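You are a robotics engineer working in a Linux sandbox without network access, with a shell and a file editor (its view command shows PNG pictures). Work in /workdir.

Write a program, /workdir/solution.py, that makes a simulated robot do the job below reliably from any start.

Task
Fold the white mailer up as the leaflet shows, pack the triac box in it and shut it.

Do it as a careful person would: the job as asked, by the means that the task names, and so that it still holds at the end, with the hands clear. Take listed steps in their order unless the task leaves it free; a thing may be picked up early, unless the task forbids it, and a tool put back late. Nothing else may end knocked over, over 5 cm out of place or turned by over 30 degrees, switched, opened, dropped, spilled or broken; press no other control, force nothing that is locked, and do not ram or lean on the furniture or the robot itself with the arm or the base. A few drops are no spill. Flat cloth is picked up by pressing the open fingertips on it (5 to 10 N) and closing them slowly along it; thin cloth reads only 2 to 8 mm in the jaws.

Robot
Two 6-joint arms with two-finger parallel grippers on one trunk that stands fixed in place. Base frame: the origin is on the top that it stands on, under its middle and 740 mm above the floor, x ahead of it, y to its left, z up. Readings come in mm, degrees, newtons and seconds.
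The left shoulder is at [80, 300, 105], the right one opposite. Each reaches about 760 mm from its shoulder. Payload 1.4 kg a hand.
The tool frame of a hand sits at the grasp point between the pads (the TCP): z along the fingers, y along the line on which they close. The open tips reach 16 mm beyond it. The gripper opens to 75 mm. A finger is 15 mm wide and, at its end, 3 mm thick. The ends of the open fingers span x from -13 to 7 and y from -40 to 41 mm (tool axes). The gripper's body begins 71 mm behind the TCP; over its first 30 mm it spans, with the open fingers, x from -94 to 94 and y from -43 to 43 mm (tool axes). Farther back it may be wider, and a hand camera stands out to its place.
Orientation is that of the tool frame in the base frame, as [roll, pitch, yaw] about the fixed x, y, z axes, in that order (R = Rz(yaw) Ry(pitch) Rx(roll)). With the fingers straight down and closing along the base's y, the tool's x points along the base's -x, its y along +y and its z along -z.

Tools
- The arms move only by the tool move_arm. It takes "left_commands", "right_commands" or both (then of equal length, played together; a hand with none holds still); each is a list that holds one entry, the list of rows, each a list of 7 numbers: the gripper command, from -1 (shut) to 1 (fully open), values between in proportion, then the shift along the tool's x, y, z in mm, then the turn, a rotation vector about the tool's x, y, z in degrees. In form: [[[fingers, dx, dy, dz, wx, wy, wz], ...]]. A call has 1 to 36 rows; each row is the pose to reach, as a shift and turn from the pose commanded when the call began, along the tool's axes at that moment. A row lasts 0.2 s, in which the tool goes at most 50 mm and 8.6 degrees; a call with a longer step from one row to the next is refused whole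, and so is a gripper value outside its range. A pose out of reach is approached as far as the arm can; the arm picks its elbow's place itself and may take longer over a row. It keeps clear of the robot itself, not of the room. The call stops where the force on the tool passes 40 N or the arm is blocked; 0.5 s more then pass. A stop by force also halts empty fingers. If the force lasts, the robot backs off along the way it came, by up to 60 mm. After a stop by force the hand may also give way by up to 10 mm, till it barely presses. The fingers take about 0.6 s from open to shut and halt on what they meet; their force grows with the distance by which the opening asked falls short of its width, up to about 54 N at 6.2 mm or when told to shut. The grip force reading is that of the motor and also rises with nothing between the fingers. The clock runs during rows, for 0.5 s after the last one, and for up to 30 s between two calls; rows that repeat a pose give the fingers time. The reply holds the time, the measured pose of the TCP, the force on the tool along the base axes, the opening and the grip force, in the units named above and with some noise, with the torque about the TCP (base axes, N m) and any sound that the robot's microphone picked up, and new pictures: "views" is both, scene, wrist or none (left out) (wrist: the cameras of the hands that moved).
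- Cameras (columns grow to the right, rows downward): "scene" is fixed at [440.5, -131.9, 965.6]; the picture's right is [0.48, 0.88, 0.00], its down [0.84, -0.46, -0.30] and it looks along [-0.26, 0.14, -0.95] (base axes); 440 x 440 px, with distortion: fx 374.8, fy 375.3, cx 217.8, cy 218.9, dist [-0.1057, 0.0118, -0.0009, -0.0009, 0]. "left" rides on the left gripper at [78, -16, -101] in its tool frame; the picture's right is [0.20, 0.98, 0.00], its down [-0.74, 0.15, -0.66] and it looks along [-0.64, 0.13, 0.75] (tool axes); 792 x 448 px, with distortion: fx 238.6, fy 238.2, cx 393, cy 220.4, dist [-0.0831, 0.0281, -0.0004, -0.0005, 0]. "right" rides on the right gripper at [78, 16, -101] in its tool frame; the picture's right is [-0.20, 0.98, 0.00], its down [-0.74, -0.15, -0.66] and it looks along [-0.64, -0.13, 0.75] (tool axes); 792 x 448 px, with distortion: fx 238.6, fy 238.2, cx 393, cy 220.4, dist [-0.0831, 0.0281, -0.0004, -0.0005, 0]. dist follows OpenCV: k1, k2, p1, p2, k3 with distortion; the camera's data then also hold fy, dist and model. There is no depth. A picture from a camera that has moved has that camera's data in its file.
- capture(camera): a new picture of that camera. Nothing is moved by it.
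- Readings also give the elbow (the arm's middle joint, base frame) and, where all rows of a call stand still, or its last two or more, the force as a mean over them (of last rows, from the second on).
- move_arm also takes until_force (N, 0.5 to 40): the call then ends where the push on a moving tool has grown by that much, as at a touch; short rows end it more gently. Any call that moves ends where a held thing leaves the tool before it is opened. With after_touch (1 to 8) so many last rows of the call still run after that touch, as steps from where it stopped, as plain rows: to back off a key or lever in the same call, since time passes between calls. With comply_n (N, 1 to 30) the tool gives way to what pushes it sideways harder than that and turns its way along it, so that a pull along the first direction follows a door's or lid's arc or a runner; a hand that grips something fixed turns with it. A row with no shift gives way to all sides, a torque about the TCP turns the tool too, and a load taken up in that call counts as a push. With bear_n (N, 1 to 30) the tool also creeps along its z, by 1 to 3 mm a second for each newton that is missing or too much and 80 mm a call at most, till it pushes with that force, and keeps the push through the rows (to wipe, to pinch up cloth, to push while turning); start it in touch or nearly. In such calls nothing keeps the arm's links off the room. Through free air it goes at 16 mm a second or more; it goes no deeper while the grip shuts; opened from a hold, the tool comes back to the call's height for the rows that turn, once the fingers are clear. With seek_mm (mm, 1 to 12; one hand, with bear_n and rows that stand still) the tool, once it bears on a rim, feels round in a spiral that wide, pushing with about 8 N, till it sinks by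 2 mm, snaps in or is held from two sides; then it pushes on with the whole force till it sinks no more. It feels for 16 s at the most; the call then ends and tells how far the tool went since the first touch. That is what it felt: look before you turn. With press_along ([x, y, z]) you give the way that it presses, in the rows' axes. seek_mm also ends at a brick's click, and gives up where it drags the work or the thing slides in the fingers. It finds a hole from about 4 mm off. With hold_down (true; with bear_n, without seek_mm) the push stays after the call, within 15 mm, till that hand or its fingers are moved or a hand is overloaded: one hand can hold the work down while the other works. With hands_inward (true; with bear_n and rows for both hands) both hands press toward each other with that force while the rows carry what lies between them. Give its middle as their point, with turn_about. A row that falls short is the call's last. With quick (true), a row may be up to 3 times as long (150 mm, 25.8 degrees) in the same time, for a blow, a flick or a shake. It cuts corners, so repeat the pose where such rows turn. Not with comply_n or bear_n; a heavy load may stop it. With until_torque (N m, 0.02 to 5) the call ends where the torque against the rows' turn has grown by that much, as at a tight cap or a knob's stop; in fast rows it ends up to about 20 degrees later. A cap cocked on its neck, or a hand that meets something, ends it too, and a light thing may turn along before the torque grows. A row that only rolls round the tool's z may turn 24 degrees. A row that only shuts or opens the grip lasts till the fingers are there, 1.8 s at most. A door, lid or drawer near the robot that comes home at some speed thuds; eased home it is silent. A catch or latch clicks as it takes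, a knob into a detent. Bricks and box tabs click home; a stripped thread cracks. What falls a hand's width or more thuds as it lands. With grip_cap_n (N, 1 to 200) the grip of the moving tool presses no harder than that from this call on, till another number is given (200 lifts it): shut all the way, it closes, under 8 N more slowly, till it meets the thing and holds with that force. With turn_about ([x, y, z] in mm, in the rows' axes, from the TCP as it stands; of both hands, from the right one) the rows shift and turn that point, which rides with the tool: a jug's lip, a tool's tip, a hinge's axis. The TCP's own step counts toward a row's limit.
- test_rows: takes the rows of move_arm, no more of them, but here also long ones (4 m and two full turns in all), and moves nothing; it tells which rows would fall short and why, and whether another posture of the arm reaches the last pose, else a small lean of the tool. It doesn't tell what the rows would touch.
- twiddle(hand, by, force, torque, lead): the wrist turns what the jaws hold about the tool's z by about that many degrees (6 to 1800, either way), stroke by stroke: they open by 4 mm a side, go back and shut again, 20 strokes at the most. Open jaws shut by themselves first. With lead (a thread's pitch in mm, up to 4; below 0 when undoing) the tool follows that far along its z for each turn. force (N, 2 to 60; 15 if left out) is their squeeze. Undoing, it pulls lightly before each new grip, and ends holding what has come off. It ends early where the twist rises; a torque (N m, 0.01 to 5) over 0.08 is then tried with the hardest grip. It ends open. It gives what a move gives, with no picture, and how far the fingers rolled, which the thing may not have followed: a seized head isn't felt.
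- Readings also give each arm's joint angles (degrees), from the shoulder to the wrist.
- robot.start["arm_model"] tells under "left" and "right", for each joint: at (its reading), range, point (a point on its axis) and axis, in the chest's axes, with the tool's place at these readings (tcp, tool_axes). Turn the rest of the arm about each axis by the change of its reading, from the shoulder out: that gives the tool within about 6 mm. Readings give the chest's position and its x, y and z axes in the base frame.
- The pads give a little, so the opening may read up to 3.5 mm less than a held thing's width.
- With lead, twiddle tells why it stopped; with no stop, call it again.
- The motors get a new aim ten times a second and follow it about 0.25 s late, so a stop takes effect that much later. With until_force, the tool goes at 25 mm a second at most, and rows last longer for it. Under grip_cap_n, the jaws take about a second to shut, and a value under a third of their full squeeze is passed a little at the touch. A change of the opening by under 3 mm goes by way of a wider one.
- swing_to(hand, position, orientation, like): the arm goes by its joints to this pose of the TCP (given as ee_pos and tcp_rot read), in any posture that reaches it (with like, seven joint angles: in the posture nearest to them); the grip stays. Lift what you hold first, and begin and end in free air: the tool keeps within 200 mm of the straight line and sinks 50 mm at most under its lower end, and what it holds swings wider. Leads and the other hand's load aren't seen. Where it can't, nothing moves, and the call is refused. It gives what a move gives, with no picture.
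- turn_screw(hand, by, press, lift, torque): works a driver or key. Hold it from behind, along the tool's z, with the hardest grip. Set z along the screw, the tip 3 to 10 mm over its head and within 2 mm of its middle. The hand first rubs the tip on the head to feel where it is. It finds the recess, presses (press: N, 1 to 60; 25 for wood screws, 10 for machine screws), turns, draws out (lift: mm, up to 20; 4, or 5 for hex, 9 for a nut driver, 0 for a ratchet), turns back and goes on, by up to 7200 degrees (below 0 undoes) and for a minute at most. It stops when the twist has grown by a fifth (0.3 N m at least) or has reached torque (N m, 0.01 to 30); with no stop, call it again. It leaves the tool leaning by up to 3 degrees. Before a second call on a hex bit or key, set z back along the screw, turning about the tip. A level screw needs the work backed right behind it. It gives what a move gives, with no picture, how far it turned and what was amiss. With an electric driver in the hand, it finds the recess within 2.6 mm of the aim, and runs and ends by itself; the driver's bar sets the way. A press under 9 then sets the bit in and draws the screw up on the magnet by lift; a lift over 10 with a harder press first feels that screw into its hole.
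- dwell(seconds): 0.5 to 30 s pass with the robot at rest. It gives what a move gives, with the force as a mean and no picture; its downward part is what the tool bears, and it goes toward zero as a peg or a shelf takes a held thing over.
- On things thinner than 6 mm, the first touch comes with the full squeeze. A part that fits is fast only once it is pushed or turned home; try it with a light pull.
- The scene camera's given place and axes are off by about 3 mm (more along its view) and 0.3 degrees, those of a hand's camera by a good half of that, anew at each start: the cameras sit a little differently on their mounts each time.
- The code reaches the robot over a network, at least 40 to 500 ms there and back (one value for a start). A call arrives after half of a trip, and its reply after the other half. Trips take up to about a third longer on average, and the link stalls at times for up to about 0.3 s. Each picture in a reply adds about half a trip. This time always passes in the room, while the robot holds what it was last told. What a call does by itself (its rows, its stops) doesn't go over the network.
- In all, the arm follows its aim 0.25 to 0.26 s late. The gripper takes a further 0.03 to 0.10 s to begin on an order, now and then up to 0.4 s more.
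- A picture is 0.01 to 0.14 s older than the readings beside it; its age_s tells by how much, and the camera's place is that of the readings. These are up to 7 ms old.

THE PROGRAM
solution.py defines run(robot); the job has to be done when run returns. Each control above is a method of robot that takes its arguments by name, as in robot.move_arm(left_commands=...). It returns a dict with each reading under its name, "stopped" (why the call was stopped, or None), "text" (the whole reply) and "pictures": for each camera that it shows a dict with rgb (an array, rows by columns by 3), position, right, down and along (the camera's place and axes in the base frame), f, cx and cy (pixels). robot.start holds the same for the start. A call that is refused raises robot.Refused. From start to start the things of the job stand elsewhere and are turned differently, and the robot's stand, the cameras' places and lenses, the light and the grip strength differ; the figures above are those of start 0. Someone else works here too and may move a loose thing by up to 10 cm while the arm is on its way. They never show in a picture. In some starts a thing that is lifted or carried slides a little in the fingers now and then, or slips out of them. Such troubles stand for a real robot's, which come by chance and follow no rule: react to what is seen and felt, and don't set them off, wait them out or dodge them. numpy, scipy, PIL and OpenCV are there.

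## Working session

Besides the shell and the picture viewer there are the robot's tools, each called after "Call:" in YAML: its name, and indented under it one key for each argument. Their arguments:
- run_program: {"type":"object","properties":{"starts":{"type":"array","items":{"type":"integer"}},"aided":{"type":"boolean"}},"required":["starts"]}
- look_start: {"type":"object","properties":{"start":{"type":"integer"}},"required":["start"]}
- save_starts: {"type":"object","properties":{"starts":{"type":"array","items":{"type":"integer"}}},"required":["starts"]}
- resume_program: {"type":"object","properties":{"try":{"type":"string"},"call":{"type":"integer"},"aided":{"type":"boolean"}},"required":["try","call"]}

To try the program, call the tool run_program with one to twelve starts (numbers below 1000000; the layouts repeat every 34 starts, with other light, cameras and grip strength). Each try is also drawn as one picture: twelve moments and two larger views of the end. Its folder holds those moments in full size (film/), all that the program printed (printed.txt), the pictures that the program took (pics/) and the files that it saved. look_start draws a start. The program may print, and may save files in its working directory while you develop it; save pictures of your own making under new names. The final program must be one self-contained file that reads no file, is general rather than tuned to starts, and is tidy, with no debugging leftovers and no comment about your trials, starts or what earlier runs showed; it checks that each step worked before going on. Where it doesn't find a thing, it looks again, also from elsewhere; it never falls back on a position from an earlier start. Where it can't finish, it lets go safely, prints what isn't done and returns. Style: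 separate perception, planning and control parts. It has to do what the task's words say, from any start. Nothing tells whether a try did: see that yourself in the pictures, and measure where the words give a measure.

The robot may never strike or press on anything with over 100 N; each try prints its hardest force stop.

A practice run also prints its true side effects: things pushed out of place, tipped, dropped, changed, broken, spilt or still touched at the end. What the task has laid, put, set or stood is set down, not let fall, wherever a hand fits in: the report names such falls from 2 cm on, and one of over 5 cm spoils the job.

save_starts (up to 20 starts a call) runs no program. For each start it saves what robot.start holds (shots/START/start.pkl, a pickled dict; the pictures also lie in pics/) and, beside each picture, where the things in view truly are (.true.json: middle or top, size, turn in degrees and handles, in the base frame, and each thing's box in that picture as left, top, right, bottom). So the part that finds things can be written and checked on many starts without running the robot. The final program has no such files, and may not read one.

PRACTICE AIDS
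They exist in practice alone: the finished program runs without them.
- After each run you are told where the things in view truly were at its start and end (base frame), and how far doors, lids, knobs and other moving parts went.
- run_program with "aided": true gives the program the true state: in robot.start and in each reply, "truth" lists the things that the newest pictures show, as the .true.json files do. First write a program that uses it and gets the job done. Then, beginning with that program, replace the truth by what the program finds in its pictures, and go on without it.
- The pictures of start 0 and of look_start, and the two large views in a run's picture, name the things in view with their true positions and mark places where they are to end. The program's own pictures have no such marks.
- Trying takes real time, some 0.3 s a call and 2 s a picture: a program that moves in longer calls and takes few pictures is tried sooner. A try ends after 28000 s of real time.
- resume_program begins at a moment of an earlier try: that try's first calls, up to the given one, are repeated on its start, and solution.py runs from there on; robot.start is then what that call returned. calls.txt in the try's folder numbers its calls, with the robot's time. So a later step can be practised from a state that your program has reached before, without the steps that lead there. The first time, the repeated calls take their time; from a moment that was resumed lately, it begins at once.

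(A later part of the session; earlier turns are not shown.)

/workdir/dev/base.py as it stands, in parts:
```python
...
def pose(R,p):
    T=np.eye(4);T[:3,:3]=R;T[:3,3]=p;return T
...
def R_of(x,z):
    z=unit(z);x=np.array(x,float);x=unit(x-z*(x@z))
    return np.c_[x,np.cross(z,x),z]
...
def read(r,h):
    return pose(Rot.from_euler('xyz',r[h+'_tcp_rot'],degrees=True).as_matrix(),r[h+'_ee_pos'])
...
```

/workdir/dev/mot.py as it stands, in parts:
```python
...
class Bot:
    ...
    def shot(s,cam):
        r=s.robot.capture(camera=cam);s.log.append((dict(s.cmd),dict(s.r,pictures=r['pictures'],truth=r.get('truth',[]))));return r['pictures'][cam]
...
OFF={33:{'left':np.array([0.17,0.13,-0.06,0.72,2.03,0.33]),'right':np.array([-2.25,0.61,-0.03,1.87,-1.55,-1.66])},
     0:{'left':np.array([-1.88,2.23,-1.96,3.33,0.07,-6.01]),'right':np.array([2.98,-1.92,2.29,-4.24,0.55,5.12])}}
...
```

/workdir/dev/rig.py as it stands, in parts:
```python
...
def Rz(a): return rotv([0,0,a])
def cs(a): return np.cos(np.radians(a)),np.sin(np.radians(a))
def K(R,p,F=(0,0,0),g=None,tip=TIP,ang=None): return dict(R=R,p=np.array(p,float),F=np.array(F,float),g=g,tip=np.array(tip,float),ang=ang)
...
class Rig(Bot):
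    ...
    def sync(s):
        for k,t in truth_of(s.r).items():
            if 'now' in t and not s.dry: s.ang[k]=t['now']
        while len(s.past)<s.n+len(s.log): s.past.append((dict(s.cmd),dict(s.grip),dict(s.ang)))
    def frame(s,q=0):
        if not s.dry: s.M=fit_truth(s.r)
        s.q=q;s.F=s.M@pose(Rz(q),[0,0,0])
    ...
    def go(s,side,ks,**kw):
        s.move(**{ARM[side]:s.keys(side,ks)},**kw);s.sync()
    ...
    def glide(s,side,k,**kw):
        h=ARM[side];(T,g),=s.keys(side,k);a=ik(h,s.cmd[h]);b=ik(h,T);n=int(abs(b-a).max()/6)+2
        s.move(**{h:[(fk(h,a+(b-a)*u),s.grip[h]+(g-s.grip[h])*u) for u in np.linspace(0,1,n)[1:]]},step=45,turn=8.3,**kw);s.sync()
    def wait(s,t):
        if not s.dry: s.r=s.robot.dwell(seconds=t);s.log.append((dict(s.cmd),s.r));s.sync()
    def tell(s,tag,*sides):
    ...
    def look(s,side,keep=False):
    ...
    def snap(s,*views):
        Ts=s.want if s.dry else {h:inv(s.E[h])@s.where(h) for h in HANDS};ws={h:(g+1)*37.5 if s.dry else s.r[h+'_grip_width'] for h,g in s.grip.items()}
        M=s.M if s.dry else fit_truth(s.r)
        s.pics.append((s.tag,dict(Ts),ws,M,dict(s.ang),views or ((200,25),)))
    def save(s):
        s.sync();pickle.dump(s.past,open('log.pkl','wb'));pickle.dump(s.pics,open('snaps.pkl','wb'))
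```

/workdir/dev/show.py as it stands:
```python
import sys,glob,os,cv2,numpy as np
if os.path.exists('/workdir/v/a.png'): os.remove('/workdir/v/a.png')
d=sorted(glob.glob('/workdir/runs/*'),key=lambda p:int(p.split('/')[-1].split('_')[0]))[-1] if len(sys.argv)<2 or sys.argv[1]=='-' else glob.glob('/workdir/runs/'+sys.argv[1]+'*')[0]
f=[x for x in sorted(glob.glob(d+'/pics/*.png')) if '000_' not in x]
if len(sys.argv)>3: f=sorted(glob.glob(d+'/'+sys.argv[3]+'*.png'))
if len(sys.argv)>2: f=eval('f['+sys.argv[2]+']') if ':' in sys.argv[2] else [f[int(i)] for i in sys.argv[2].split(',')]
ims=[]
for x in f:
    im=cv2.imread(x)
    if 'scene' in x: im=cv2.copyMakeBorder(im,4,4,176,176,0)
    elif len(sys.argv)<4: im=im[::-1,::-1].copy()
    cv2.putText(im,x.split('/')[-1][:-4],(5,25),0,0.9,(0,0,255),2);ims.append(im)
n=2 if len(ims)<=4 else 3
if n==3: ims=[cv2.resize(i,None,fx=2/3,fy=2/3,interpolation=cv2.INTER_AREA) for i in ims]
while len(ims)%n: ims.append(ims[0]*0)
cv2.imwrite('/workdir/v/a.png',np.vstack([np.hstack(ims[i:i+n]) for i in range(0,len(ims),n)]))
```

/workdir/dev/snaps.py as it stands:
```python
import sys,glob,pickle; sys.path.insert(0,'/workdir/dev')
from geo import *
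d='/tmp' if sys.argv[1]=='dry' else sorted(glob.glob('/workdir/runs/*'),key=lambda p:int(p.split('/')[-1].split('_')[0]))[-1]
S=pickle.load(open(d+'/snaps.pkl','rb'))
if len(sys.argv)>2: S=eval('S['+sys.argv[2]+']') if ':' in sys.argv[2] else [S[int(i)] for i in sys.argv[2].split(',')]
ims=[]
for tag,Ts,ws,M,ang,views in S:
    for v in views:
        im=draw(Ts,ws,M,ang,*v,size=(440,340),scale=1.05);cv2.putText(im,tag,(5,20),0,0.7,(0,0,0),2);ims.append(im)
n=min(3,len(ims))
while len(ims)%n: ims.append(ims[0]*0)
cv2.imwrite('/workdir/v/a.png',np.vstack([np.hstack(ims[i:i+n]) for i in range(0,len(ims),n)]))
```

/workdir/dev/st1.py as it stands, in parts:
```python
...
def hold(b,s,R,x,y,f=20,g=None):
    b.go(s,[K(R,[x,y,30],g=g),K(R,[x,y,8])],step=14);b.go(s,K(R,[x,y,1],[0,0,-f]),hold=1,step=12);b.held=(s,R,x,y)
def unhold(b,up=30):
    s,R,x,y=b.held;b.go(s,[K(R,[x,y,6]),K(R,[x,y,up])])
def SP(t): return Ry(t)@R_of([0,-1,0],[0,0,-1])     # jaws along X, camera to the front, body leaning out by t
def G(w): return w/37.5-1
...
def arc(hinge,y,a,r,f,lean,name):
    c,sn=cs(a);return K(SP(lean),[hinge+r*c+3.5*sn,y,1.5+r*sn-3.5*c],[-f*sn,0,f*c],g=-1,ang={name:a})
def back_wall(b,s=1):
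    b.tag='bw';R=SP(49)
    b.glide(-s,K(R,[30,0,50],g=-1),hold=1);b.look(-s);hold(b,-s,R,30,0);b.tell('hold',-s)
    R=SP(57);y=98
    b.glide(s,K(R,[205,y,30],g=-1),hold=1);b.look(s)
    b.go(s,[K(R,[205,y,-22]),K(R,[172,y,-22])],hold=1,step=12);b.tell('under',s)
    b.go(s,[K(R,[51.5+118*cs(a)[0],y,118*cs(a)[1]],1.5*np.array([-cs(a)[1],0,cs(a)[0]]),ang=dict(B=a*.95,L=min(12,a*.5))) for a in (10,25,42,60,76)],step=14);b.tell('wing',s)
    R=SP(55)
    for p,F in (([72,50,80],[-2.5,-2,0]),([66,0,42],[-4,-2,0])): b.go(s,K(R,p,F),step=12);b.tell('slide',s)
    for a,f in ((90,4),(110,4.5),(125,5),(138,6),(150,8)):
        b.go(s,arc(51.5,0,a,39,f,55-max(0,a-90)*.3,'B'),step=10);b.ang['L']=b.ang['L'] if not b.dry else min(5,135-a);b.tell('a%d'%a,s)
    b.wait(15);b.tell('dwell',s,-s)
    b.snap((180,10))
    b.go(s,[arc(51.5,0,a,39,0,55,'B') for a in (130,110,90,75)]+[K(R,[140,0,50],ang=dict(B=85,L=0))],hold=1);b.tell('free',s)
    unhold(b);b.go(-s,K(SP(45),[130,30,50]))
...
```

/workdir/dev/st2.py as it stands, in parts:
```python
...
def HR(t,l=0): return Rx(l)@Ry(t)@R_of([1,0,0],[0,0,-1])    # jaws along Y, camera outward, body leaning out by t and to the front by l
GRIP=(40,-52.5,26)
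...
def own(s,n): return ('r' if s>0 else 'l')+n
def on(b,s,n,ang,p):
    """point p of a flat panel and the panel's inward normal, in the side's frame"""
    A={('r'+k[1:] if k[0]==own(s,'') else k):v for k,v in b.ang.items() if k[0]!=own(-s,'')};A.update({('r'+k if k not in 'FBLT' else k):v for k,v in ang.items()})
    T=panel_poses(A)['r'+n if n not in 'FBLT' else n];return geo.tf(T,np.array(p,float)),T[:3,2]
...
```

View /workdir/v/a.png

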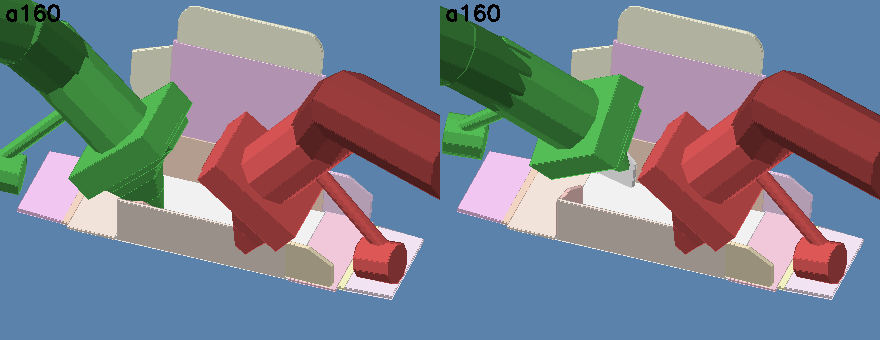

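Call:
resume_program:
  try: "026_start33"
  call: 66
  aided: true

```text
start 33: the program ran to its end; ended at 224 s after 24 calls; force stops 0; side effects: mailer front is still touched; picture: runs/027_start33/film.png
truly, at the start (base frame, mm): white mailer middle [252.0, -7.0, 2.0], turned 89.0 degrees; triac box middle [228.0, 252.0, 14.0], turned -118.0 degrees; white mailer inside top [248.0, -7.0, 3.0], turned 89.0 degrees; white mailer right inner wall middle [256.0, 159.0, 2.0], turned to 0.0 degrees (shut 90.0, open 0.0); white mailer left inner wall middle [248.0, -174.0, 2.0], turned to 0.0 degrees (shut 90.0, open 0.0); white mailer left front ear middle [324.0, -116.0, 2.0], turned to -0.0 degrees (shut 90.0, open 0.0); white mailer right front ear middle [329.0, 98.0, 2.0], turned to -0.0 degrees (shut 90.0, open 0.0); white mailer left wall top middle [249.0, -147.0, 2.0], turned to -0.0 degrees (shut 90.0, open 0.0); white mailer right wall top middle [256.0, 132.0, 2.0], turned to 0.0 degrees (shut 90.0, open 0.0); white mailer left outer wall middle [249.0, -120.0, 2.0], turned to -0.0 degrees (shut 90.0, open 0.0); white mailer right outer wall middle [255.0, 105.0, 2.0], turned to -0.0 degrees (shut 90.0, open 0.0); white mailer left back ear middle [175.0, -112.0, 2.0], turned to 0.0 degrees (shut 90.0, open 0.0); white mailer right back ear middle [181.0, 102.0, 2.0], turned to 0.0 degrees (shut 90.0, open 0.0); white mailer front wall middle [327.0, -9.0, 2.0], turned to 0.0 degrees (shut 90.0, open 0.0); white mailer right lid wing middle [104.0, 91.0, 2.0], turned to 0.0 degrees (shut 90.0, open 0.0); white mailer left lid wing middle [99.0, -98.0, 2.0], turned to 0.0 degrees (shut 90.0, open 0.0)
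truly, at the end (base frame, mm): white mailer middle [237.0, -31.0, 2.0], turned -90.0 degrees; triac box middle [230.0, 360.0, 14.0], turned 180.0 degrees; white mailer inside top [241.0, -31.0, 3.0], turned -90.0 degrees; white mailer front wall middle [186.0, -31.0, 25.0], turned to 91.0 degrees (shut 90.0, open 0.0); white mailer right front ear middle [184.0, -138.0, 24.0], turned to -6.0 degrees (shut 90.0, open 0.0); white mailer left inner wall middle [237.0, 135.0, 2.0], turned to -0.0 degrees (shut 90.0, open 0.0); white mailer left wall top middle [237.0, 109.0, 2.0], turned to -0.0 degrees (shut 90.0, open 0.0); white mailer right outer wall middle [237.0, -144.0, 2.0], turned to 0.2 degrees (shut 90.0, open 0.0); white mailer left outer wall middle [237.0, 81.0, 2.0], turned to 0.0 degrees (shut 90.0, open 0.0); white mailer left front ear middle [208.0, 50.0, 24.0], turned to 98.7 degrees (shut 90.0, open 0.0); white mailer left back ear middle [275.0, 51.0, 30.0], turned to 97.2 degrees (shut 90.0, open 0.0); white mailer right wall top middle [237.0, -171.0, 2.0], turned to -0.0 degrees (shut 90.0, open 0.0); white mailer left lid wing middle [320.0, 63.0, 95.0], turned to 1.2 degrees (shut 90.0, open 0.0); white mailer back wall middle [296.0, -31.0, 24.0], turned to 70.9 degrees (shut 90.0, open 0.0); white mailer right back ear middle [296.0, -138.0, 23.0], turned to -0.9 degrees (shut 90.0, open 0.0); white mailer right inner wall middle [237.0, -198.0, 2.0], turned to -0.0 degrees (shut 90.0, open 0.0)
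truly, parts that move: white mailer right inner wall turns from 90 (shut) to 0 (open) degrees: 0 at the start, 0 to 0 on the way, -0 at the end; white mailer left inner wall turns from 90 (shut) to 0 (open) degrees: 0 at the start, 0 to 0 on the way, -0 at the end; white mailer left front ear turns from 90 (shut) to 0 (open) degrees: -0 at the start, -17.2 to 165 on the way, 98.7 at the end; white mailer right front ear turns from 90 (shut) to 0 (open) degrees: -0 at the start, -17.2 to 0.1 on the way, -6 at the end; white mailer left wall top turns from 90 (shut) to 0 (open) degrees: -0 at the start, -0 to -0 on the way, -0 at the end; white mailer right wall top turns from 90 (shut) to 0 (open) degrees: 0 at the start, 0 to 0 on the way, -0 at the end; white mailer left outer wall turns from 90 (shut) to 0 (open) degrees: -0 at the start, -0.3 to 0.1 on the way, 0 at the end; white mailer right outer wall turns from 90 (shut) to 0 (open) degrees: -0 at the start, -0 to 0.2 on the way, 0.2 at the end
```

```bash
cd /workdir && ./o
```

```text
01:56:14
look right 49 84 [1.4 1.4 0.1]
grip #71 r[41 -55 26] e[1 -3 0] F[-4 2 8] w2 M0,-2,0°t0| F91 B77 lfe-6 rfe-6  
look left 141 224 [-1.2 -1.8  1.1]
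a50 #75 l[113 -25 24] e[0 0 0] F[1 -1 -1] w0 M0,0,0°t0| lfe53  
a90 #76 l[90 -16 23] e[0 -3 0] F[1 0 -1] w0 M0,0,0°t0| lfe94  
a130 #77 l[64 -23 24] e[0 -4 1] F[1 0 1] w0 M0,0,0°t0| lfe138  
a160 #78 l[51 -37 24] e[1 -3 0] F[1 2 0] w0 M0,0,0°t0| lfe165  
dwell #79 l[51 -37 24] e[0 -3 0] F[1 1 1] w0 M0,0,0°t0|  
free #80 l[150 -3 67] e[0 -3 -3] F[-1 0 -1] w0 M0,0,0°t0| lfe99  
look left 110 158 [1.  2.3 1.2]
a50 #84 l[111 30 30] e[-2 -1 0] F[0 2 0] w0 M0,0,0°t0| B86 lbe52  
a90 #85 l[88 13 28] e[-2 -2 2] F[2 0 0] w0 M0,0,0°t0| B83 lbe93  
a130 #86 l[64 24 30] e[0 2 2] F[3 -1 -1] w0 M0,0,0°t0| B77 lbe132  
a160 #87 l[53 42 27] e[2 2 -1] F[1 -2 0] w0 M0,0,0°t0| B71 lbe162  
dwell #88 l[53 42 27] e[2 2 0] F[1 -1 0] w0 M0,0,0°t0|  
free #89 l[148 1 73] e[-2 1 3] F[-1 2 1] w0 M0,0,0°t0| lbe97  
end #90 M0,0,0°t0|  
```

```bash
cd /workdir && python dev/show.py - ; ls runs/027*/film
```

```text
00_41s.png
01_52s.png
02_65s.png
03_92s.png
04_104s.png
05_116s.png
06_136s.png
07_151s.png
08_169s.png
09_192s.png
10_220s.png
11_224s.png
```

View /workdir/v/a.png

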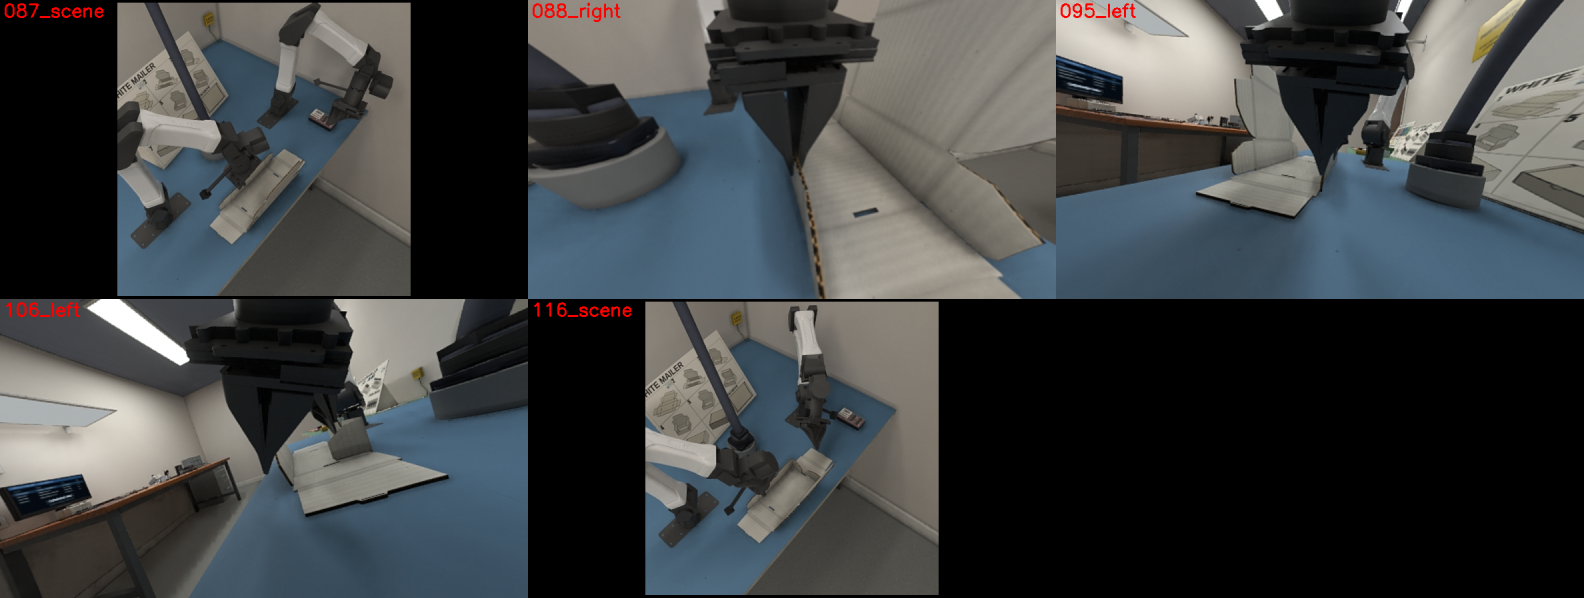

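```bash
cd /workdir && cat > dev/st3.py <<'E'
from st2 import *
def JR(t,l=0): return Ry(t)@Rx(l)@R_of([0,-1,0],[0,0,-1])   # jaws along X, leaning out by t, to the front by l
def chain_pt(b,s,o,t,i,x=176,d=1.5):
    return on(b,s,'i',dict(o=o,t=t,i=i),[x,0,-d])
def A3(s,o,t,i): return {own(s,'o'):o,own(s,'t'):t,own(s,'i'):i}
def raise_box(b,s,up,roll,f=0):
    x,y,z=GRIP;b.go(s,K(Ry(roll)@b.R,[x,y,z+up],[0,0,-f]),hold=1,step=10)
def side_up(b,s):
    b.tag='side';R=JR(55)
    b.glide(s,K(R,[215,0,40],g=-1),hold=1);b.look(s);b.go(s,K(R,[205,0,6]),hold=1)
    raise_box(b,-s,12,4);b.tell('raised',-s);b.shot(ARM[s])
    b.go(s,K(R,[174,0,6]),hold=1,step=12);b.tell('under',s)
    b.go(s,K(R,[174,0,16]));raise_box(b,-s,0,0,8);b.tell('down',s,-s)
    for (o,t),w,l in (((20,3),0,0),((40,7),0,5),((60,11),0,12),((78,15),20,20),((91,22),42,25)):
        p,n=chain_pt(b,s,o,t,t)
        b.go(s,K(JR(55,l),p,n*min(2.5,o/20),g=G(w),tip=[0,w/2+1.2,16],ang=A3(s,o,t,t)),step=12,hold=1);b.tell('o%d'%o,s)
    b.snap((180,10))
def side_over(b,s):
    for a,zo in ((30,42),(38,40),(46,36),(55,32),(65,26),(75,21),(83,18)):
        p,n=chain_pt(b,s,91,a,a,d=0);q=np.array([89,0,zo]);d=q-p;w=np.linalg.norm(d);t=np.degrees(np.arctan2(-d[2],d[0]))
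        b.go(s,K(JR(t,32),q,n*3*(1-a/100),g=G(w),tip=[0,-w/2,16],ang=A3(s,91,a,a)),step=8,turn=5,hold=1);b.tell('a%d'%a,s)
        if a in (46,75): b.snap((180,10));b.shot(ARM[s])
    b.go(s,K(JR(0,32),[84.6,0,18],g=G(11),ang=A3(s,90,90,90)),hold=2);b.tell('pinch',s)
    b.go(s,K(JR(0,32),[84.6,0,18],g=G(6)),hold=2);b.tell('pinch',s);b.shot(ARM[s])
    b.go(s,K(JR(0,32),[84.6,0,18],g=G(30)),hold=2);b.tell('open',s)
    b.go(s,K(JR(10,32),[90,-20,80]),hold=1);b.tell('free',s);b.shot(ARM[s])
E
cat > solution.py <<'E'
import sys; sys.path.insert(0,'/workdir/dev')
from st3 import *
def run(robot):
    b=Rig(robot,OFF[33],(27,90))
    if b.dry: b.M=pose(Rz(270),[239,-31,0])
    try:
        b.frame(0);b.R=HR(40);b.look(1);side_up(b,-1);side_over(b,-1);b.shot('scene');b.sync();b.tell('end')
    finally: b.save()
E
python dev/dry.py 33; python dev/snaps.py dry
```

```text
side [215   0  40] r.fing[F-1 rfe-1] r.body[rfe+6]
side [ 40 -52  38] r.fing[F+0]
down [171   0  32] l.fing[li+7] r.fing[F+0]
o20 [151   0  62] r.fing[F+0]
a38 [89  0 36] l.fing[lo+6 lt+7] r.fing[F+0]
a65 [89  0 21] l.fing[lo+1 lt+4 li+6] r.fing[F+0]
a75 [89  0 18] l.fing[lfe+6 lo+1 lt+3 li+3] r.fing[F+0]
a83 [85  0 18] l.fing[lfe-1 lbe+8 lo+0 lt+2 li+1] r.fing[F+0]
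pinch [85  0 18] l.fing[lfe+8] r.fing[F+0]
open [ 90 -20  80] r.fing[F+0]
```

View /workdir/v/a.png

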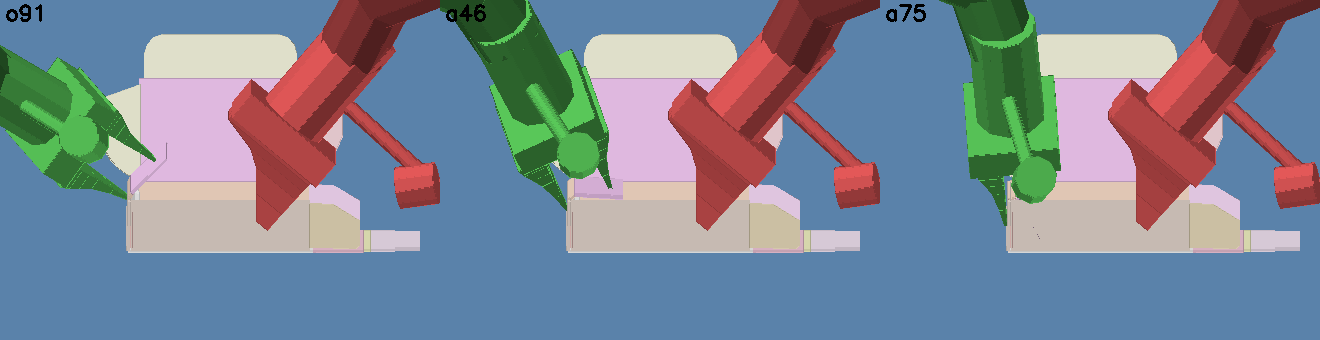

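Call:
resume_program:
  try: "027_start33"
  call: 90
  aided: true

```text
start 33: the program ran to its end; ended at 268 s after 30 calls; force stops 0; side effects: mailer front is still touched; picture: runs/028_start33/film.png
truly, at the start (base frame, mm): white mailer middle [252.0, -7.0, 2.0], turned 89.0 degrees; triac box middle [228.0, 252.0, 14.0], turned -118.0 degrees; white mailer inside top [248.0, -7.0, 3.0], turned 89.0 degrees; white mailer right inner wall middle [256.0, 159.0, 2.0], turned to 0.0 degrees (shut 90.0, open 0.0); white mailer left inner wall middle [248.0, -174.0, 2.0], turned to 0.0 degrees (shut 90.0, open 0.0); white mailer left front ear middle [324.0, -116.0, 2.0], turned to -0.0 degrees (shut 90.0, open 0.0); white mailer right front ear middle [329.0, 98.0, 2.0], turned to -0.0 degrees (shut 90.0, open 0.0); white mailer left wall top middle [249.0, -147.0, 2.0], turned to -0.0 degrees (shut 90.0, open 0.0); white mailer right wall top middle [256.0, 132.0, 2.0], turned to 0.0 degrees (shut 90.0, open 0.0); white mailer left outer wall middle [249.0, -120.0, 2.0], turned to -0.0 degrees (shut 90.0, open 0.0); white mailer right outer wall middle [255.0, 105.0, 2.0], turned to -0.0 degrees (shut 90.0, open 0.0); white mailer left back ear middle [175.0, -112.0, 2.0], turned to 0.0 degrees (shut 90.0, open 0.0); white mailer right back ear middle [181.0, 102.0, 2.0], turned to 0.0 degrees (shut 90.0, open 0.0); white mailer front wall middle [327.0, -9.0, 2.0], turned to 0.0 degrees (shut 90.0, open 0.0); white mailer right lid wing middle [104.0, 91.0, 2.0], turned to 0.0 degrees (shut 90.0, open 0.0); white mailer left lid wing middle [99.0, -98.0, 2.0], turned to 0.0 degrees (shut 90.0, open 0.0)
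truly, at the end (base frame, mm): white mailer middle [230.0, -36.0, 2.0], turned -90.0 degrees; triac box middle [230.0, 360.0, 14.0], turned 180.0 degrees; white mailer inside top [234.0, -36.0, 4.0], turned -90.0 degrees; white mailer left inner wall middle [230.0, 61.0, 57.0], turned to 69.5 degrees (shut 90.0, open 0.0); white mailer left wall top middle [230.0, 82.0, 45.0], turned to 34.2 degrees (shut 90.0, open 0.0); white mailer front wall middle [180.0, -36.0, 26.0], turned to 91.8 degrees (shut 90.0, open 0.0); white mailer right front ear middle [178.0, -143.0, 25.0], turned to -6.0 degrees (shut 90.0, open 0.0); white mailer left front ear middle [201.0, 49.0, 25.0], turned to 90.3 degrees (shut 90.0, open 0.0); white mailer left outer wall middle [230.0, 67.0, 22.0], turned to 51.9 degrees (shut 90.0, open 0.0); white mailer left back ear middle [266.0, 51.0, 31.0], turned to 85.7 degrees (shut 90.0, open 0.0); white mailer right outer wall middle [231.0, -148.0, 2.0], turned to 1.0 degrees (shut 90.0, open 0.0); white mailer left lid wing middle [306.0, 58.0, 99.0], turned to 1.2 degrees (shut 90.0, open 0.0); white mailer right wall top middle [231.0, -176.0, 2.0], turned to 0.0 degrees (shut 90.0, open 0.0); white mailer back wall middle [288.0, -36.0, 26.0], turned to 75.2 degrees (shut 90.0, open 0.0); white mailer right back ear middle [288.0, -143.0, 23.0], turned to -0.8 degrees (shut 90.0, open 0.0); white mailer right inner wall middle [231.0, -202.0, 2.0], turned to 0.0 degrees (shut 90.0, open 0.0)
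truly, parts that move: white mailer right inner wall turns from 90 (shut) to 0 (open) degrees: 0 at the start, 0 to 0 on the way, 0 at the end; white mailer left inner wall turns from 90 (shut) to 0 (open) degrees: 0 at the start, 0 to 124.1 on the way, 69.5 at the end; white mailer left front ear turns from 90 (shut) to 0 (open) degrees: -0 at the start, -6.1 to 164.7 on the way, 90.3 at the end; white mailer right front ear turns from 90 (shut) to 0 (open) degrees: -0 at the start, -6.1 to -0 on the way, -6 at the end; white mailer left wall top turns from 90 (shut) to 0 (open) degrees: -0 at the start, -0 to 65.7 on the way, 34.2 at the end; white mailer right wall top turns from 90 (shut) to 0 (open) degrees: 0 at the start, 0 to 0 on the way, 0 at the end; white mailer left outer wall turns from 90 (shut) to 0 (open) degrees: -0 at the start, -0 to 91 on the way, 51.9 at the end; white mailer right outer wall turns from 90 (shut) to 0 (open) degrees: -0 at the start, -0 to 2.4 on the way, 1 at the end
```

```bash
cd /workdir && ./o; python dev/show.py -
```

```text
02:03:53
look right 57 127 [ 0.1  3.3 -0. ]
look left 224 360 [-3.   0.7 -2.1]
raised#95 r[44 -52 36] e[4 0 -2] F[0 0 0] w2 M1,-2,0°t5| F87 B72 lfe98 rfe-6 lbe98 ro2  
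under #97 l[177 1 5] e[3 1 -1] F[2 0 1] w0 M4,-4,0°t4| lo2  
down #99 l[177 1 11] e[3 1 -5] F[3 0 -1] w0 r[50 -57 25] e[10 -5 -1] F[4 0 10] w2 M8,-4,0°t0| F92 lo7 lt4 li3  
o20 #100 l[171 1 30] e[1 1 -2] F[1 0 0] w0 M8,-4,0°t0| lo14 lt7 li6  
o40 #101 l[150 0 67] e[-2 0 5] F[1 1 0] w0 M7,-4,0°t0| lo36 lt9 li8  
o60 #102 l[121 0 87] e[-1 0 5] F[1 1 -1] w0 M7,-4,0°t0| lo59  
o78 #103 l[90 -1 92] e[-1 -1 5] F[1 1 2] w20 M7,-4,0°t0| lo82 lt7 li6  
o91 #104 l[64 -2 84] e[1 -2 3] F[2 0 2] w41 M7,-4,0°t0| lfe100 lo91 lt24 li13  
a30 #105 l[87 -2 44] e[-2 -2 2] F[2 0 2] w45 M7,-4,0°t0| lt49  
a38 #106 l[87 -2 43] e[-2 -2 3] F[2 -1 2] w45 M7,-4,0°t0| lbe101 lt62 li16  
a46 #107 l[87 -1 40] e[-2 -1 4] F[2 -1 2] w44 M7,-4,0°t0| lfe98 lt66 li30  
a55 #109 l[83 2 39] e[-6 2 7] F[0 0 3] w41 M7,-4,0°t0| lt60 li48  
a65 #110 l[86 2 32] e[-3 2 6] F[0 0 4] w34 M7,-4,0°t0| lbe88 lo88 lt50 li87  
a75 #111 l[83 3 33] e[-6 3 12] F[0 0 0] w26 M7,-4,-1°t0| lfe96 lt41 li105 stopped in row 2 (left hand): the held thing left the tool; the comman 
a83 #113 l[82 3 31] e[-7 3 13] F[3 -2 8] w19 M7,-4,-1°t0| lo89 li113  
pinch #114 l[75 3 32] e[-10 3 14] F[2 -2 7] w16 M7,-4,-1°t0| B74 lfe93 lt44 li117  
pinch #115 l[77 3 31] e[-8 3 13] F[4 -1 9] w9 M7,-4,-1°t0| lfe90 lt50 li124  
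open #117 l[73 4 29] e[-12 4 11] F[0 0 2] w29 M7,-4,-1°t0| B75 lt43 li109  
free #118 l[91 -18 77] e[1 2 -3] F[-1 1 0] w29 M5,-6,0°t1| lbe86 lo52 lt34 li70  
end #120 M5,-6,0°t1|  
```

View /workdir/v/a.png

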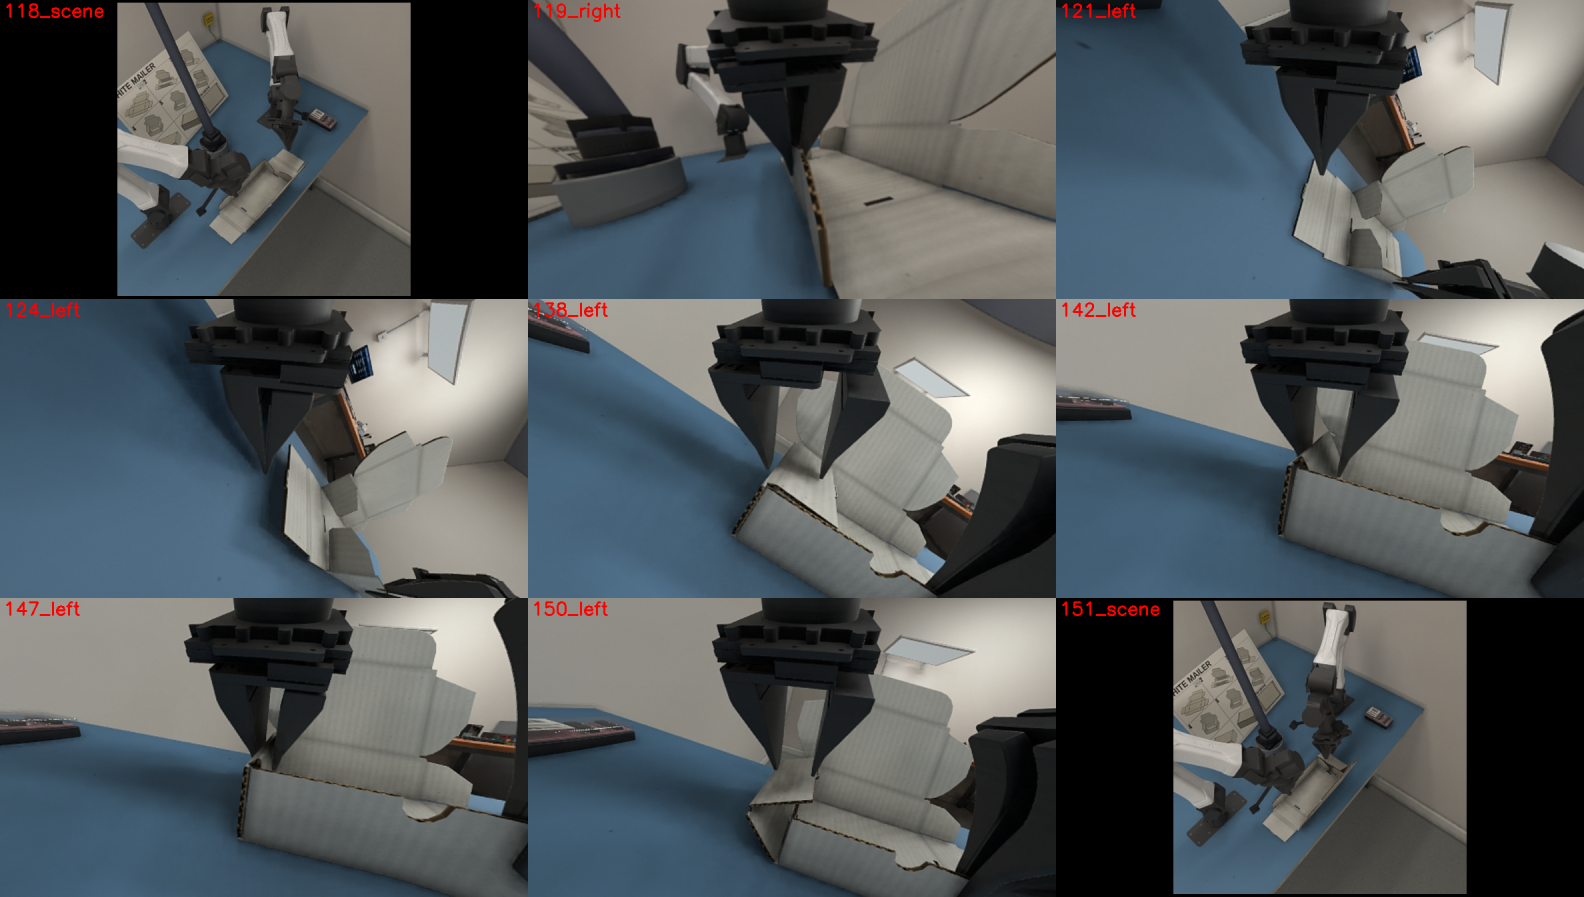

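```bash
cd /workdir && grep -A14 '^#111' runs/028*/replies.txt | cut -c1-400 | head -20; python - <<'E'
s=open('dev/st1.py').read()
a=s.index('def back_wall')
s=s[:a]+'''def press_down(b,s,name,y,lean,forces,dwell):
    for a,f in forces:
        k=arc(51.5,y,a,35,0,lean,name);k['F']=f*np.array([-cs(15)[1],0,-cs(15)[0]]);b.go(s,k,step=5,hold=2);b.tell('f%d'%f,s)
    b.snap((180,10));b.wait(dwell);b.tell('dwell',s)
def back_wall(b,s=1):
    b.tag='bw';R=SP(49)
    b.glide(-s,K(R,[30,0,50],g=-1),hold=1);b.look(-s);hold(b,-s,R,30,0);b.tell('hold',-s)
    R=SP(57);y=98
    b.glide(s,K(R,[205,y,30],g=-1),hold=1);b.look(s)
    b.go(s,[K(R,[205,y,-22]),K(R,[172,y,-22])],hold=1,step=12);b.tell('under',s)
    b.go(s,[K(R,[51.5+118*cs(a)[0],y,118*cs(a)[1]],1.5*np.array([-cs(a)[1],0,cs(a)[0]]),ang=dict(B=a*.95,L=min(12,a*.5))) for a in (10,25,42,60,76)],step=14);b.tell('wing',s)
    R=SP(55)
    for p,F in (([72,50,80],[-2.5,-2,0]),([66,0,36],[-4,-2,0])): b.go(s,K(R,p,F),step=12);b.tell('slide',s)
    for a,f in ((90,4),(110,4.5),(125,5),(138,7)):
        b.go(s,arc(51.5,0,a,33,f,55-max(0,a-90)*.4,'B'),step=10);b.ang['L']=b.ang['L'] if not b.dry else min(5,135-a);b.tell('a%d'%a,s)
    unhold(b,12);b.go(-s,[K(SP(49),[120,0,25]),K(SP(45),[220,0,30])],step=30);b.tell('left',s)
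    press_down(b,s,'B',0,30,((143,12),(148,17),(152,22),(155,27)),25)
    b.go(s,[arc(51.5,0,a,35,0,55 if a<120 else 35,'B') for a in (140,130,110,90,75)]+[K(R,[140,0,50],ang=dict(B=90,L=0))],hold=1);b.tell('free',s)
    b.go(-s,K(SP(45),[130,30,50]))
def front_wall(b,s=-1):
    b.tag='fw';R=SP(3)
    b.go(-s,[K(SP(50),[190,0,70]),K(SP(33),[160,-30,215]),K(SP(27),[50,-30,215]),K(SP(20),[-15,-30,200]),K(SP(5),[-5,-30,120])],step=35);b.go(-s,K(R,[4,-25,60]),hold=1);b.look(-s);hold(b,-s,R,4,-25);b.tell('hold',-s)
    R=SP(55);y=72
    b.go(s,K(R,[120,y,25]),hold=1);b.look(s);b.go(s,[K(R,[120,y,-18]),K(R,[89,y,-18])],hold=1,step=12);b.tell('under',s)
    for a,y in ((0,72),(15,72),(30,68),(50,48),(70,28),(90,25),(110,25),(125,25),(138,25)):
        b.go(s,arc(51.5,y,a,35,7 if a>130 else min(5,1+a/6),55 if a<110 else 62,'F'),step=10)
    b.tell('a138',s);unhold(b,120);b.tell('left',s)
    press_down(b,s,'F',y,45,((143,12),(148,17),(152,22),(155,27)),25)
    b.go(s,[arc(51.5,y,a,35,0,55,'F') for a in (140,130,110,90,75)]+[K(R,[110,y,50],ang=dict(F=90))],hold=1);b.tell('free',s)
    b.go(s,K(SP(30),[230,0,90]));b.shot('scene');b.sync();b.tell('done')
'''
open('dev/st1.py','w').write(s)
E
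cat runs/026*/solution.py; cat > solution.py <<'E'
import sys; sys.path.insert(0,'/workdir/dev')
from st3 import *
def run(robot):
    b=Rig(robot,OFF[33],(24,17))
    if b.dry: b.M=pose(Rz(180),[295,50,0])
    try:
        b.frame(90);back_wall(b);front_wall(b)
    finally: b.save()
E
python dev/dry.py 33; python dev/snaps.py dry
```

```text
#111 clock: 257.0
left_ee_pos: [226.3, 36.2, 44.7]
left_tcp_rot: [-170.2, 31.3, -174.9]
left_force: [-0.3, 0.3, 0.3]
left_torque: [-0.08, -0.01, 0.02]
left_grip_width: 26.6
left_grasp_force: 4.6
left_joint angles: [64.1, -3.5, 0.0, 128.7, 32.7, 114.7, 61.5]
left_elbow: [61.3, 295.8, 369.0]
right_ee_pos: [180.1, -77.5, 43.9]
right_tcp_rot: [-179.4, 40.4, -90.4]
right_force: [1.0, -0.3, 0.0]
right_torque: [0.03, -0.01, -0.04]
right_grip_width: 2.9
right_grasp_force: 53.6
import sys; sys.path.insert(0,'/workdir/dev')
from st2 import *
def run(robot):
    b=Rig(robot,OFF[33],(24,17))
    if b.dry: b.M=pose(Rz(180),[295,50,0])
    try:
        b.frame(90);back_wall(b);front_wall(b);b.frame(0);b.go(1,K(HR(15),[20,-20,110]));take(b,1,15);b.snap((200,30));carry(b,1,(235,-30,270));b.snap((200,30));b.shot('scene');b.sync();b.tell('end')
    finally: b.save()
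bw [30  0  1] l.fing[base+7 F+7]
hold [172  98 -22] l.fing[base+7 F+7] r.fing[lw+3]
under [139  98  79] l.fing[base+7 F+7]
a125 [29  0 26] l.fing[base+7 F+7] l.body[L+3 T+3 lw+4]
fw [160 -30 215] r.lim[20. -3. 90. 80. 59. 23.] cmd:r.lim
fw [ -5 -30 120] r.lim[54. 34. 57. 84. 87. 54.] r.body[T+6] cmd:r.lim
fw [  4 -25  60] r.body[L-1 T-1 lw+8]
hold [ 89  72 -18] l.fing[F+3 lfe+6] r.body[L-1 T+4 lw+8]
under [86 72 -2] l.fing[F+7] r.body[L-1 T+4 lw+8]
under [77 48 26] r.body[L-1 T+4 lw+8]
under [43 25 36] r.body[L-1 T+4 lw+8] cmd:HANDS 17
under [28 25 28] r.body[L-1 T+4 lw+8] HANDS 24 cmd:HANDS 9
a138 [  4 -25   6] r.body[L-1 T+4 lw+8]
a138 [  4 -25 120] r.lim[53. 35. 56. 87. 88. 53.] r.body[T-1] cmd:r.lim
```

```bash
cd /workdir && grep -A32 '^#111' runs/028*/replies.txt | cut -c1-500 | tail -17 | grep -v _ ; sed -i "s/b.tag='fw';R=SP(3)/b.tag='fw';R=SP(1)/; s/K(R,\[4,-25,60\]),hold=1);b.look(-s);hold(b,-s,R,4,-25)/K(R,[2,-25,60]),hold=1);b.look(-s);hold(b,-s,R,2,-25)/; s/unhold(b,120)/unhold(b,80)/" dev/st1.py; python dev/dry.py 33 | tail -12
```

```text
left joints allow a turn about the tool's z of: [80.0, -50.0]
chest position: [0.1, -0.0, 105.1]
chest axes: [[1.0, 0.0, 0.0], [0.0, 1.0, 0.0], [0.0, 0.0, 1.0]]
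stopped in row 2 (left hand): the held thing left the tool; the commanded pose is now the measured one
#113 clock: 259.6
fw [160 -30 215] r.lim[20. -3. 90. 80. 59. 23.] cmd:r.lim
fw [ -5 -30 120] r.lim[54. 34. 57. 84. 87. 54.] r.body[T+6] cmd:r.lim
fw [  2 -25  60] r.body[L+3 T+3]
fw [  2 -25  30] r.body[L+3]
hold [ 89  72 -18] l.fing[F+3 lfe+6] r.body[L+3]
under [86 72 -2] l.fing[F+7] r.body[L+3]
under [77 48 26] r.body[L+3]
under [55 25 36] r.body[L+3] cmd:HANDS 19
under [34 25 32] r.body[L+3] HANDS 22 cmd:HANDS 4
under [28 25 28] r.fing[F+8] r.body[L+3] HANDS 21 cmd:HANDS 3
a138 [  2 -25   6] r.body[L+3] HANDS 23
a138 [  2 -25  80] r.body[L+4 T+3]
```

Call:
resume_program:
  try: "024_start33"
  call: 17
  aided: true

```text
start 33: the program ran to its end; ended at 185 s after 49 calls; force stops 0; side effects: none; picture: runs/029_start33/film.png
truly, at the start (base frame, mm): white mailer middle [252.0, -7.0, 2.0], turned 89.0 degrees; triac box middle [228.0, 252.0, 14.0], turned -118.0 degrees; white mailer inside top [248.0, -7.0, 3.0], turned 89.0 degrees; white mailer right inner wall middle [256.0, 159.0, 2.0], turned to 0.0 degrees (shut 90.0, open 0.0); white mailer left inner wall middle [248.0, -174.0, 2.0], turned to 0.0 degrees (shut 90.0, open 0.0); white mailer left front ear middle [324.0, -116.0, 2.0], turned to -0.0 degrees (shut 90.0, open 0.0); white mailer right front ear middle [329.0, 98.0, 2.0], turned to -0.0 degrees (shut 90.0, open 0.0); white mailer left wall top middle [249.0, -147.0, 2.0], turned to -0.0 degrees (shut 90.0, open 0.0); white mailer right wall top middle [256.0, 132.0, 2.0], turned to 0.0 degrees (shut 90.0, open 0.0); white mailer left outer wall middle [249.0, -120.0, 2.0], turned to -0.0 degrees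 (shut 90.0, open 0.0); white mailer right outer wall middle [255.0, 105.0, 2.0], turned to -0.0 degrees (shut 90.0, open 0.0); white mailer left back ear middle [175.0, -112.0, 2.0], turned to 0.0 degrees (shut 90.0, open 0.0); white mailer right back ear middle [181.0, 102.0, 2.0], turned to 0.0 degrees (shut 90.0, open 0.0); white mailer front wall middle [327.0, -9.0, 2.0], turned to 0.0 degrees (shut 90.0, open 0.0); white mailer right lid wing middle [104.0, 91.0, 2.0], turned to 0.0 degrees (shut 90.0, open 0.0); white mailer left lid wing middle [99.0, -98.0, 2.0], turned to 0.0 degrees (shut 90.0, open 0.0)
truly, at the end (base frame, mm): white mailer middle [331.0, -225.0, 2.0], turned -176.0 degrees; triac box middle [230.0, 360.0, 14.0], turned 180.0 degrees; white mailer inside top [332.0, -229.0, 3.0], turned -176.0 degrees; white mailer front wall middle [326.0, -150.0, 2.0], turned to 1.4 degrees (shut 90.0, open 0.0); white mailer right front ear middle [219.0, -159.0, 2.0], turned to 0.2 degrees (shut 90.0, open 0.0); white mailer left front ear middle [433.0, -144.0, 2.0], turned to -0.0 degrees (shut 90.0, open 0.0); white mailer lid middle [334.0, -260.0, 98.0], turned to 1.6 degrees (shut 90.0, open 0.0); white mailer right lid wing middle [240.0, -266.0, 99.0], turned to 0.1 degrees (shut 90.0, open 0.0); white mailer right outer wall middle [219.0, -233.0, 2.0], turned to 0.2 degrees (shut 90.0, open 0.0); white mailer tuck flap middle [333.0, -254.0, 167.0], turned to -20.4 degrees (shut 90.0, open 0.0); white mailer right wall top middle [192.0, -235.0, 2.0], turned to -0.0 degrees (shut 90.0, open 0.0); white mailer back wall middle [335.0, -273.0, 25.0], turned to 99.2 degrees (shut 90.0, open 0.0); white mailer left lid wing middle [428.0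, -252.0, 99.0], turned to 1.2 degrees (shut 90.0, open 0.0); white mailer right inner wall middle [165.0, -237.0, 2.0], turned to -0.0 degrees (shut 90.0, open 0.0); white mailer left outer wall middle [444.0, -217.0, 1.0], turned to -0.2 degrees (shut 90.0, open 0.0); white mailer right back ear middle [236.0, -295.0, 26.0], turned to -45.0 degrees (shut 90.0, open 0.0)
truly, parts that move: white mailer right inner wall turns from 90 (shut) to 0 (open) degrees: 0 at the start, 0 to 0 on the way, -0 at the end; white mailer left inner wall turns from 90 (shut) to 0 (open) degrees: 0 at the start, 0 to 0 on the way, -0 at the end; white mailer left front ear turns from 90 (shut) to 0 (open) degrees: -0 at the start, -0 to -0 on the way, -0 at the end; white mailer right front ear turns from 90 (shut) to 0 (open) degrees: -0 at the start, -0 to 0.2 on the way, 0.2 at the end; white mailer left wall top turns from 90 (shut) to 0 (open) degrees: -0 at the start, -0 to -0 on the way, -0 at the end; white mailer right wall top turns from 90 (shut) to 0 (open) degrees: 0 at the start, 0 to 0 on the way, -0 at the end; white mailer left outer wall turns from 90 (shut) to 0 (open) degrees: -0 at the start, -0.3 to -0 on the way, -0.2 at the end; white mailer right outer wall turns from 90 (shut) to 0 (open) degrees: -0 at the start, -0 to 0.6 on the way, 0.2 at the end
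```

```bash
cd /workdir && ./o
```

```text
02:11:41
look left 158 168 [-0.6 -0.9 -1.3]
hold #21 l[34 0 0] e[4 0 -1] F[2 1 22] w0 M0,0,0°t0|  
look right 138 203 [-4.3 -8.4 -2.6]
under #24 r[173 98 -25] e[1 0 -3] F[0 2 -1] w0 M0,0,0°t0|  
wing #25 r[82 97 108] e[2 -1 -6] F[2 0 0] w0 M0,0,0°t0| B68 L10 lw4  
slide #26 r[72 43 73] e[0 -7 -7] F[2 2 2] w0 M0,0,0°t0| B71 L5 lw1  
slide #27 r[62 8 48] e[-4 8 12] F[4 4 5] w0 M0,0,0°t0| B74 L1  
a90 #28 r[49 9 50] e[-6 9 16] F[4 0 5] w0 M0,0,0°t0| B90  
a110 #29 r[34 9 48] e[-10 9 14] F[2 2 2] w0 M0,0,0°t0| B109  
a125 #30 r[27 8 42] e[-9 8 11] F[3 0 3] w0 M0,0,0°t0| B121  
a138 #31 r[19 7 34] e[-10 7 8] F[4 -1 5] w0 M0,0,0°t0| B135  
left #33 r[19 7 34] e[-10 7 8] F[3 0 4] w0 M0,0,0°t0|  
f12 #34 r[18 6 30] e[-8 6 5] F[1 0 11] w0 M0,0,0°t0| B140 lbe-7 rbe-7  
f17 #35 r[16 6 27] e[-7 6 4] F[1 1 13] w0 M0,0,0°t0| B144 lbe-15 rbe-15  
f22 #36 r[15 5 24] e[-8 5 3] F[3 0 18] w0 M0,0,0°t0| B148 lbe-24 rbe-24  
f27 #37 r[14 4 21] e[-7 4 2] F[2 0 22] w0 M0,0,0°t0| B151 lbe-35 rbe-35  
dwell #38 r[10 4 15] e[-11 4 -5] F[2 1 20] w0 M0,-1,0°t0| B162 lbe-78 rbe-78  
free #39 r[140 -2 47] e[0 -2 -3] F[-1 2 -1] w0 M1,-1,0°t0| B99 lbe-45 rbe-45  
look right 106 152 [ 5.1 -4.5 -2.1]
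hold #45 r[-10 -23 0] e[-12 2 -1] F[-1 -2 17] w0 M-8,143,-1°t3| F2 B152 L10 T-20 rbe-50  
look left 77 99 [-14.5  16.1   0. ]
under #48 l[97 70 -15] e[8 -2 3] F[0 -1 0] w0 M0,0,0°t3| lbe-50  
a138 #57 l[99 71 -15] e[71 46 -42] F[1 1 -6] w0 M0,0,0°t3|  
left #58 l[97 68 -11] e[69 43 -38] F[0 0 -2] w0 M-12,139,1°t0| B100 L2 rbe-45  
f12 #59 l[114 64 -21] e[89 39 -47] F[0 -1 1] w0 M-12,139,1°t0|  
f17 #60 l[125 60 -40] e[101 35 -63] F[0 0 2] w0 M-12,139,1°t0|  
f22 #61 l[133 61 -54] e[111 36 -75] F[-1 1 2] w0 M-12,139,1°t0|  
f27 #62 l[144 62 -68] e[123 37 -88] F[-1 3 2] w0 M-12,139,1°t0|  
dwell #63 l[144 62 -69] e[123 37 -88] F[-1 4 2] w0 M-12,139,1°t0|  
free #64 l[169 73 48] e[59 48 -2] F[0 0 -1] w0 M-12,139,1°t0|  
done #66 M-12,139,1°t0|  
left hand out of reach, approached as far as the arm can: row 15 (row 15: the arm would meet the other arm; short by 8.0 mm and 0.0 degrees)
left hand out of reach, approached as far as the arm can: row 1 (row 1: the arm would meet the other arm; short by 4.0 mm and 0.0 degrees)
left hand out of reach, approached as far as the arm can: row 1 (row 1: the arm would meet the other arm; short by 8.0 mm and 1.0 degrees)
left hand out of reach, approached as far as the arm can: row 1 (row 1: the arm would meet the other arm; short by 6.0 mm and 0.0 degrees)
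left hand out of reach, approached as far as the arm can: row 1 (row 1: the arm would meet the other arm; short by 6.0 mm and 0.0 degrees)
left hand out of reach, approached as far as the arm can: row 1 (row 1: the arm would meet the other arm; short by 5.0 mm and 1.0 degrees)
left hand out of reach, approached as far as the arm can: row 1 (row 1: the arm would meet the other arm; short by 8.0 mm and 2.0 degrees)
left hand out of reach, approached as far as the arm can: row 1 (row 1: the arm would meet the other arm; short by 6.0 mm and 1.0 degrees)
left hand out of reach, approached as far as the arm can: row 1 (row 1: the arm would meet the other arm; short by 7.0 mm and 1.0 degrees)
```

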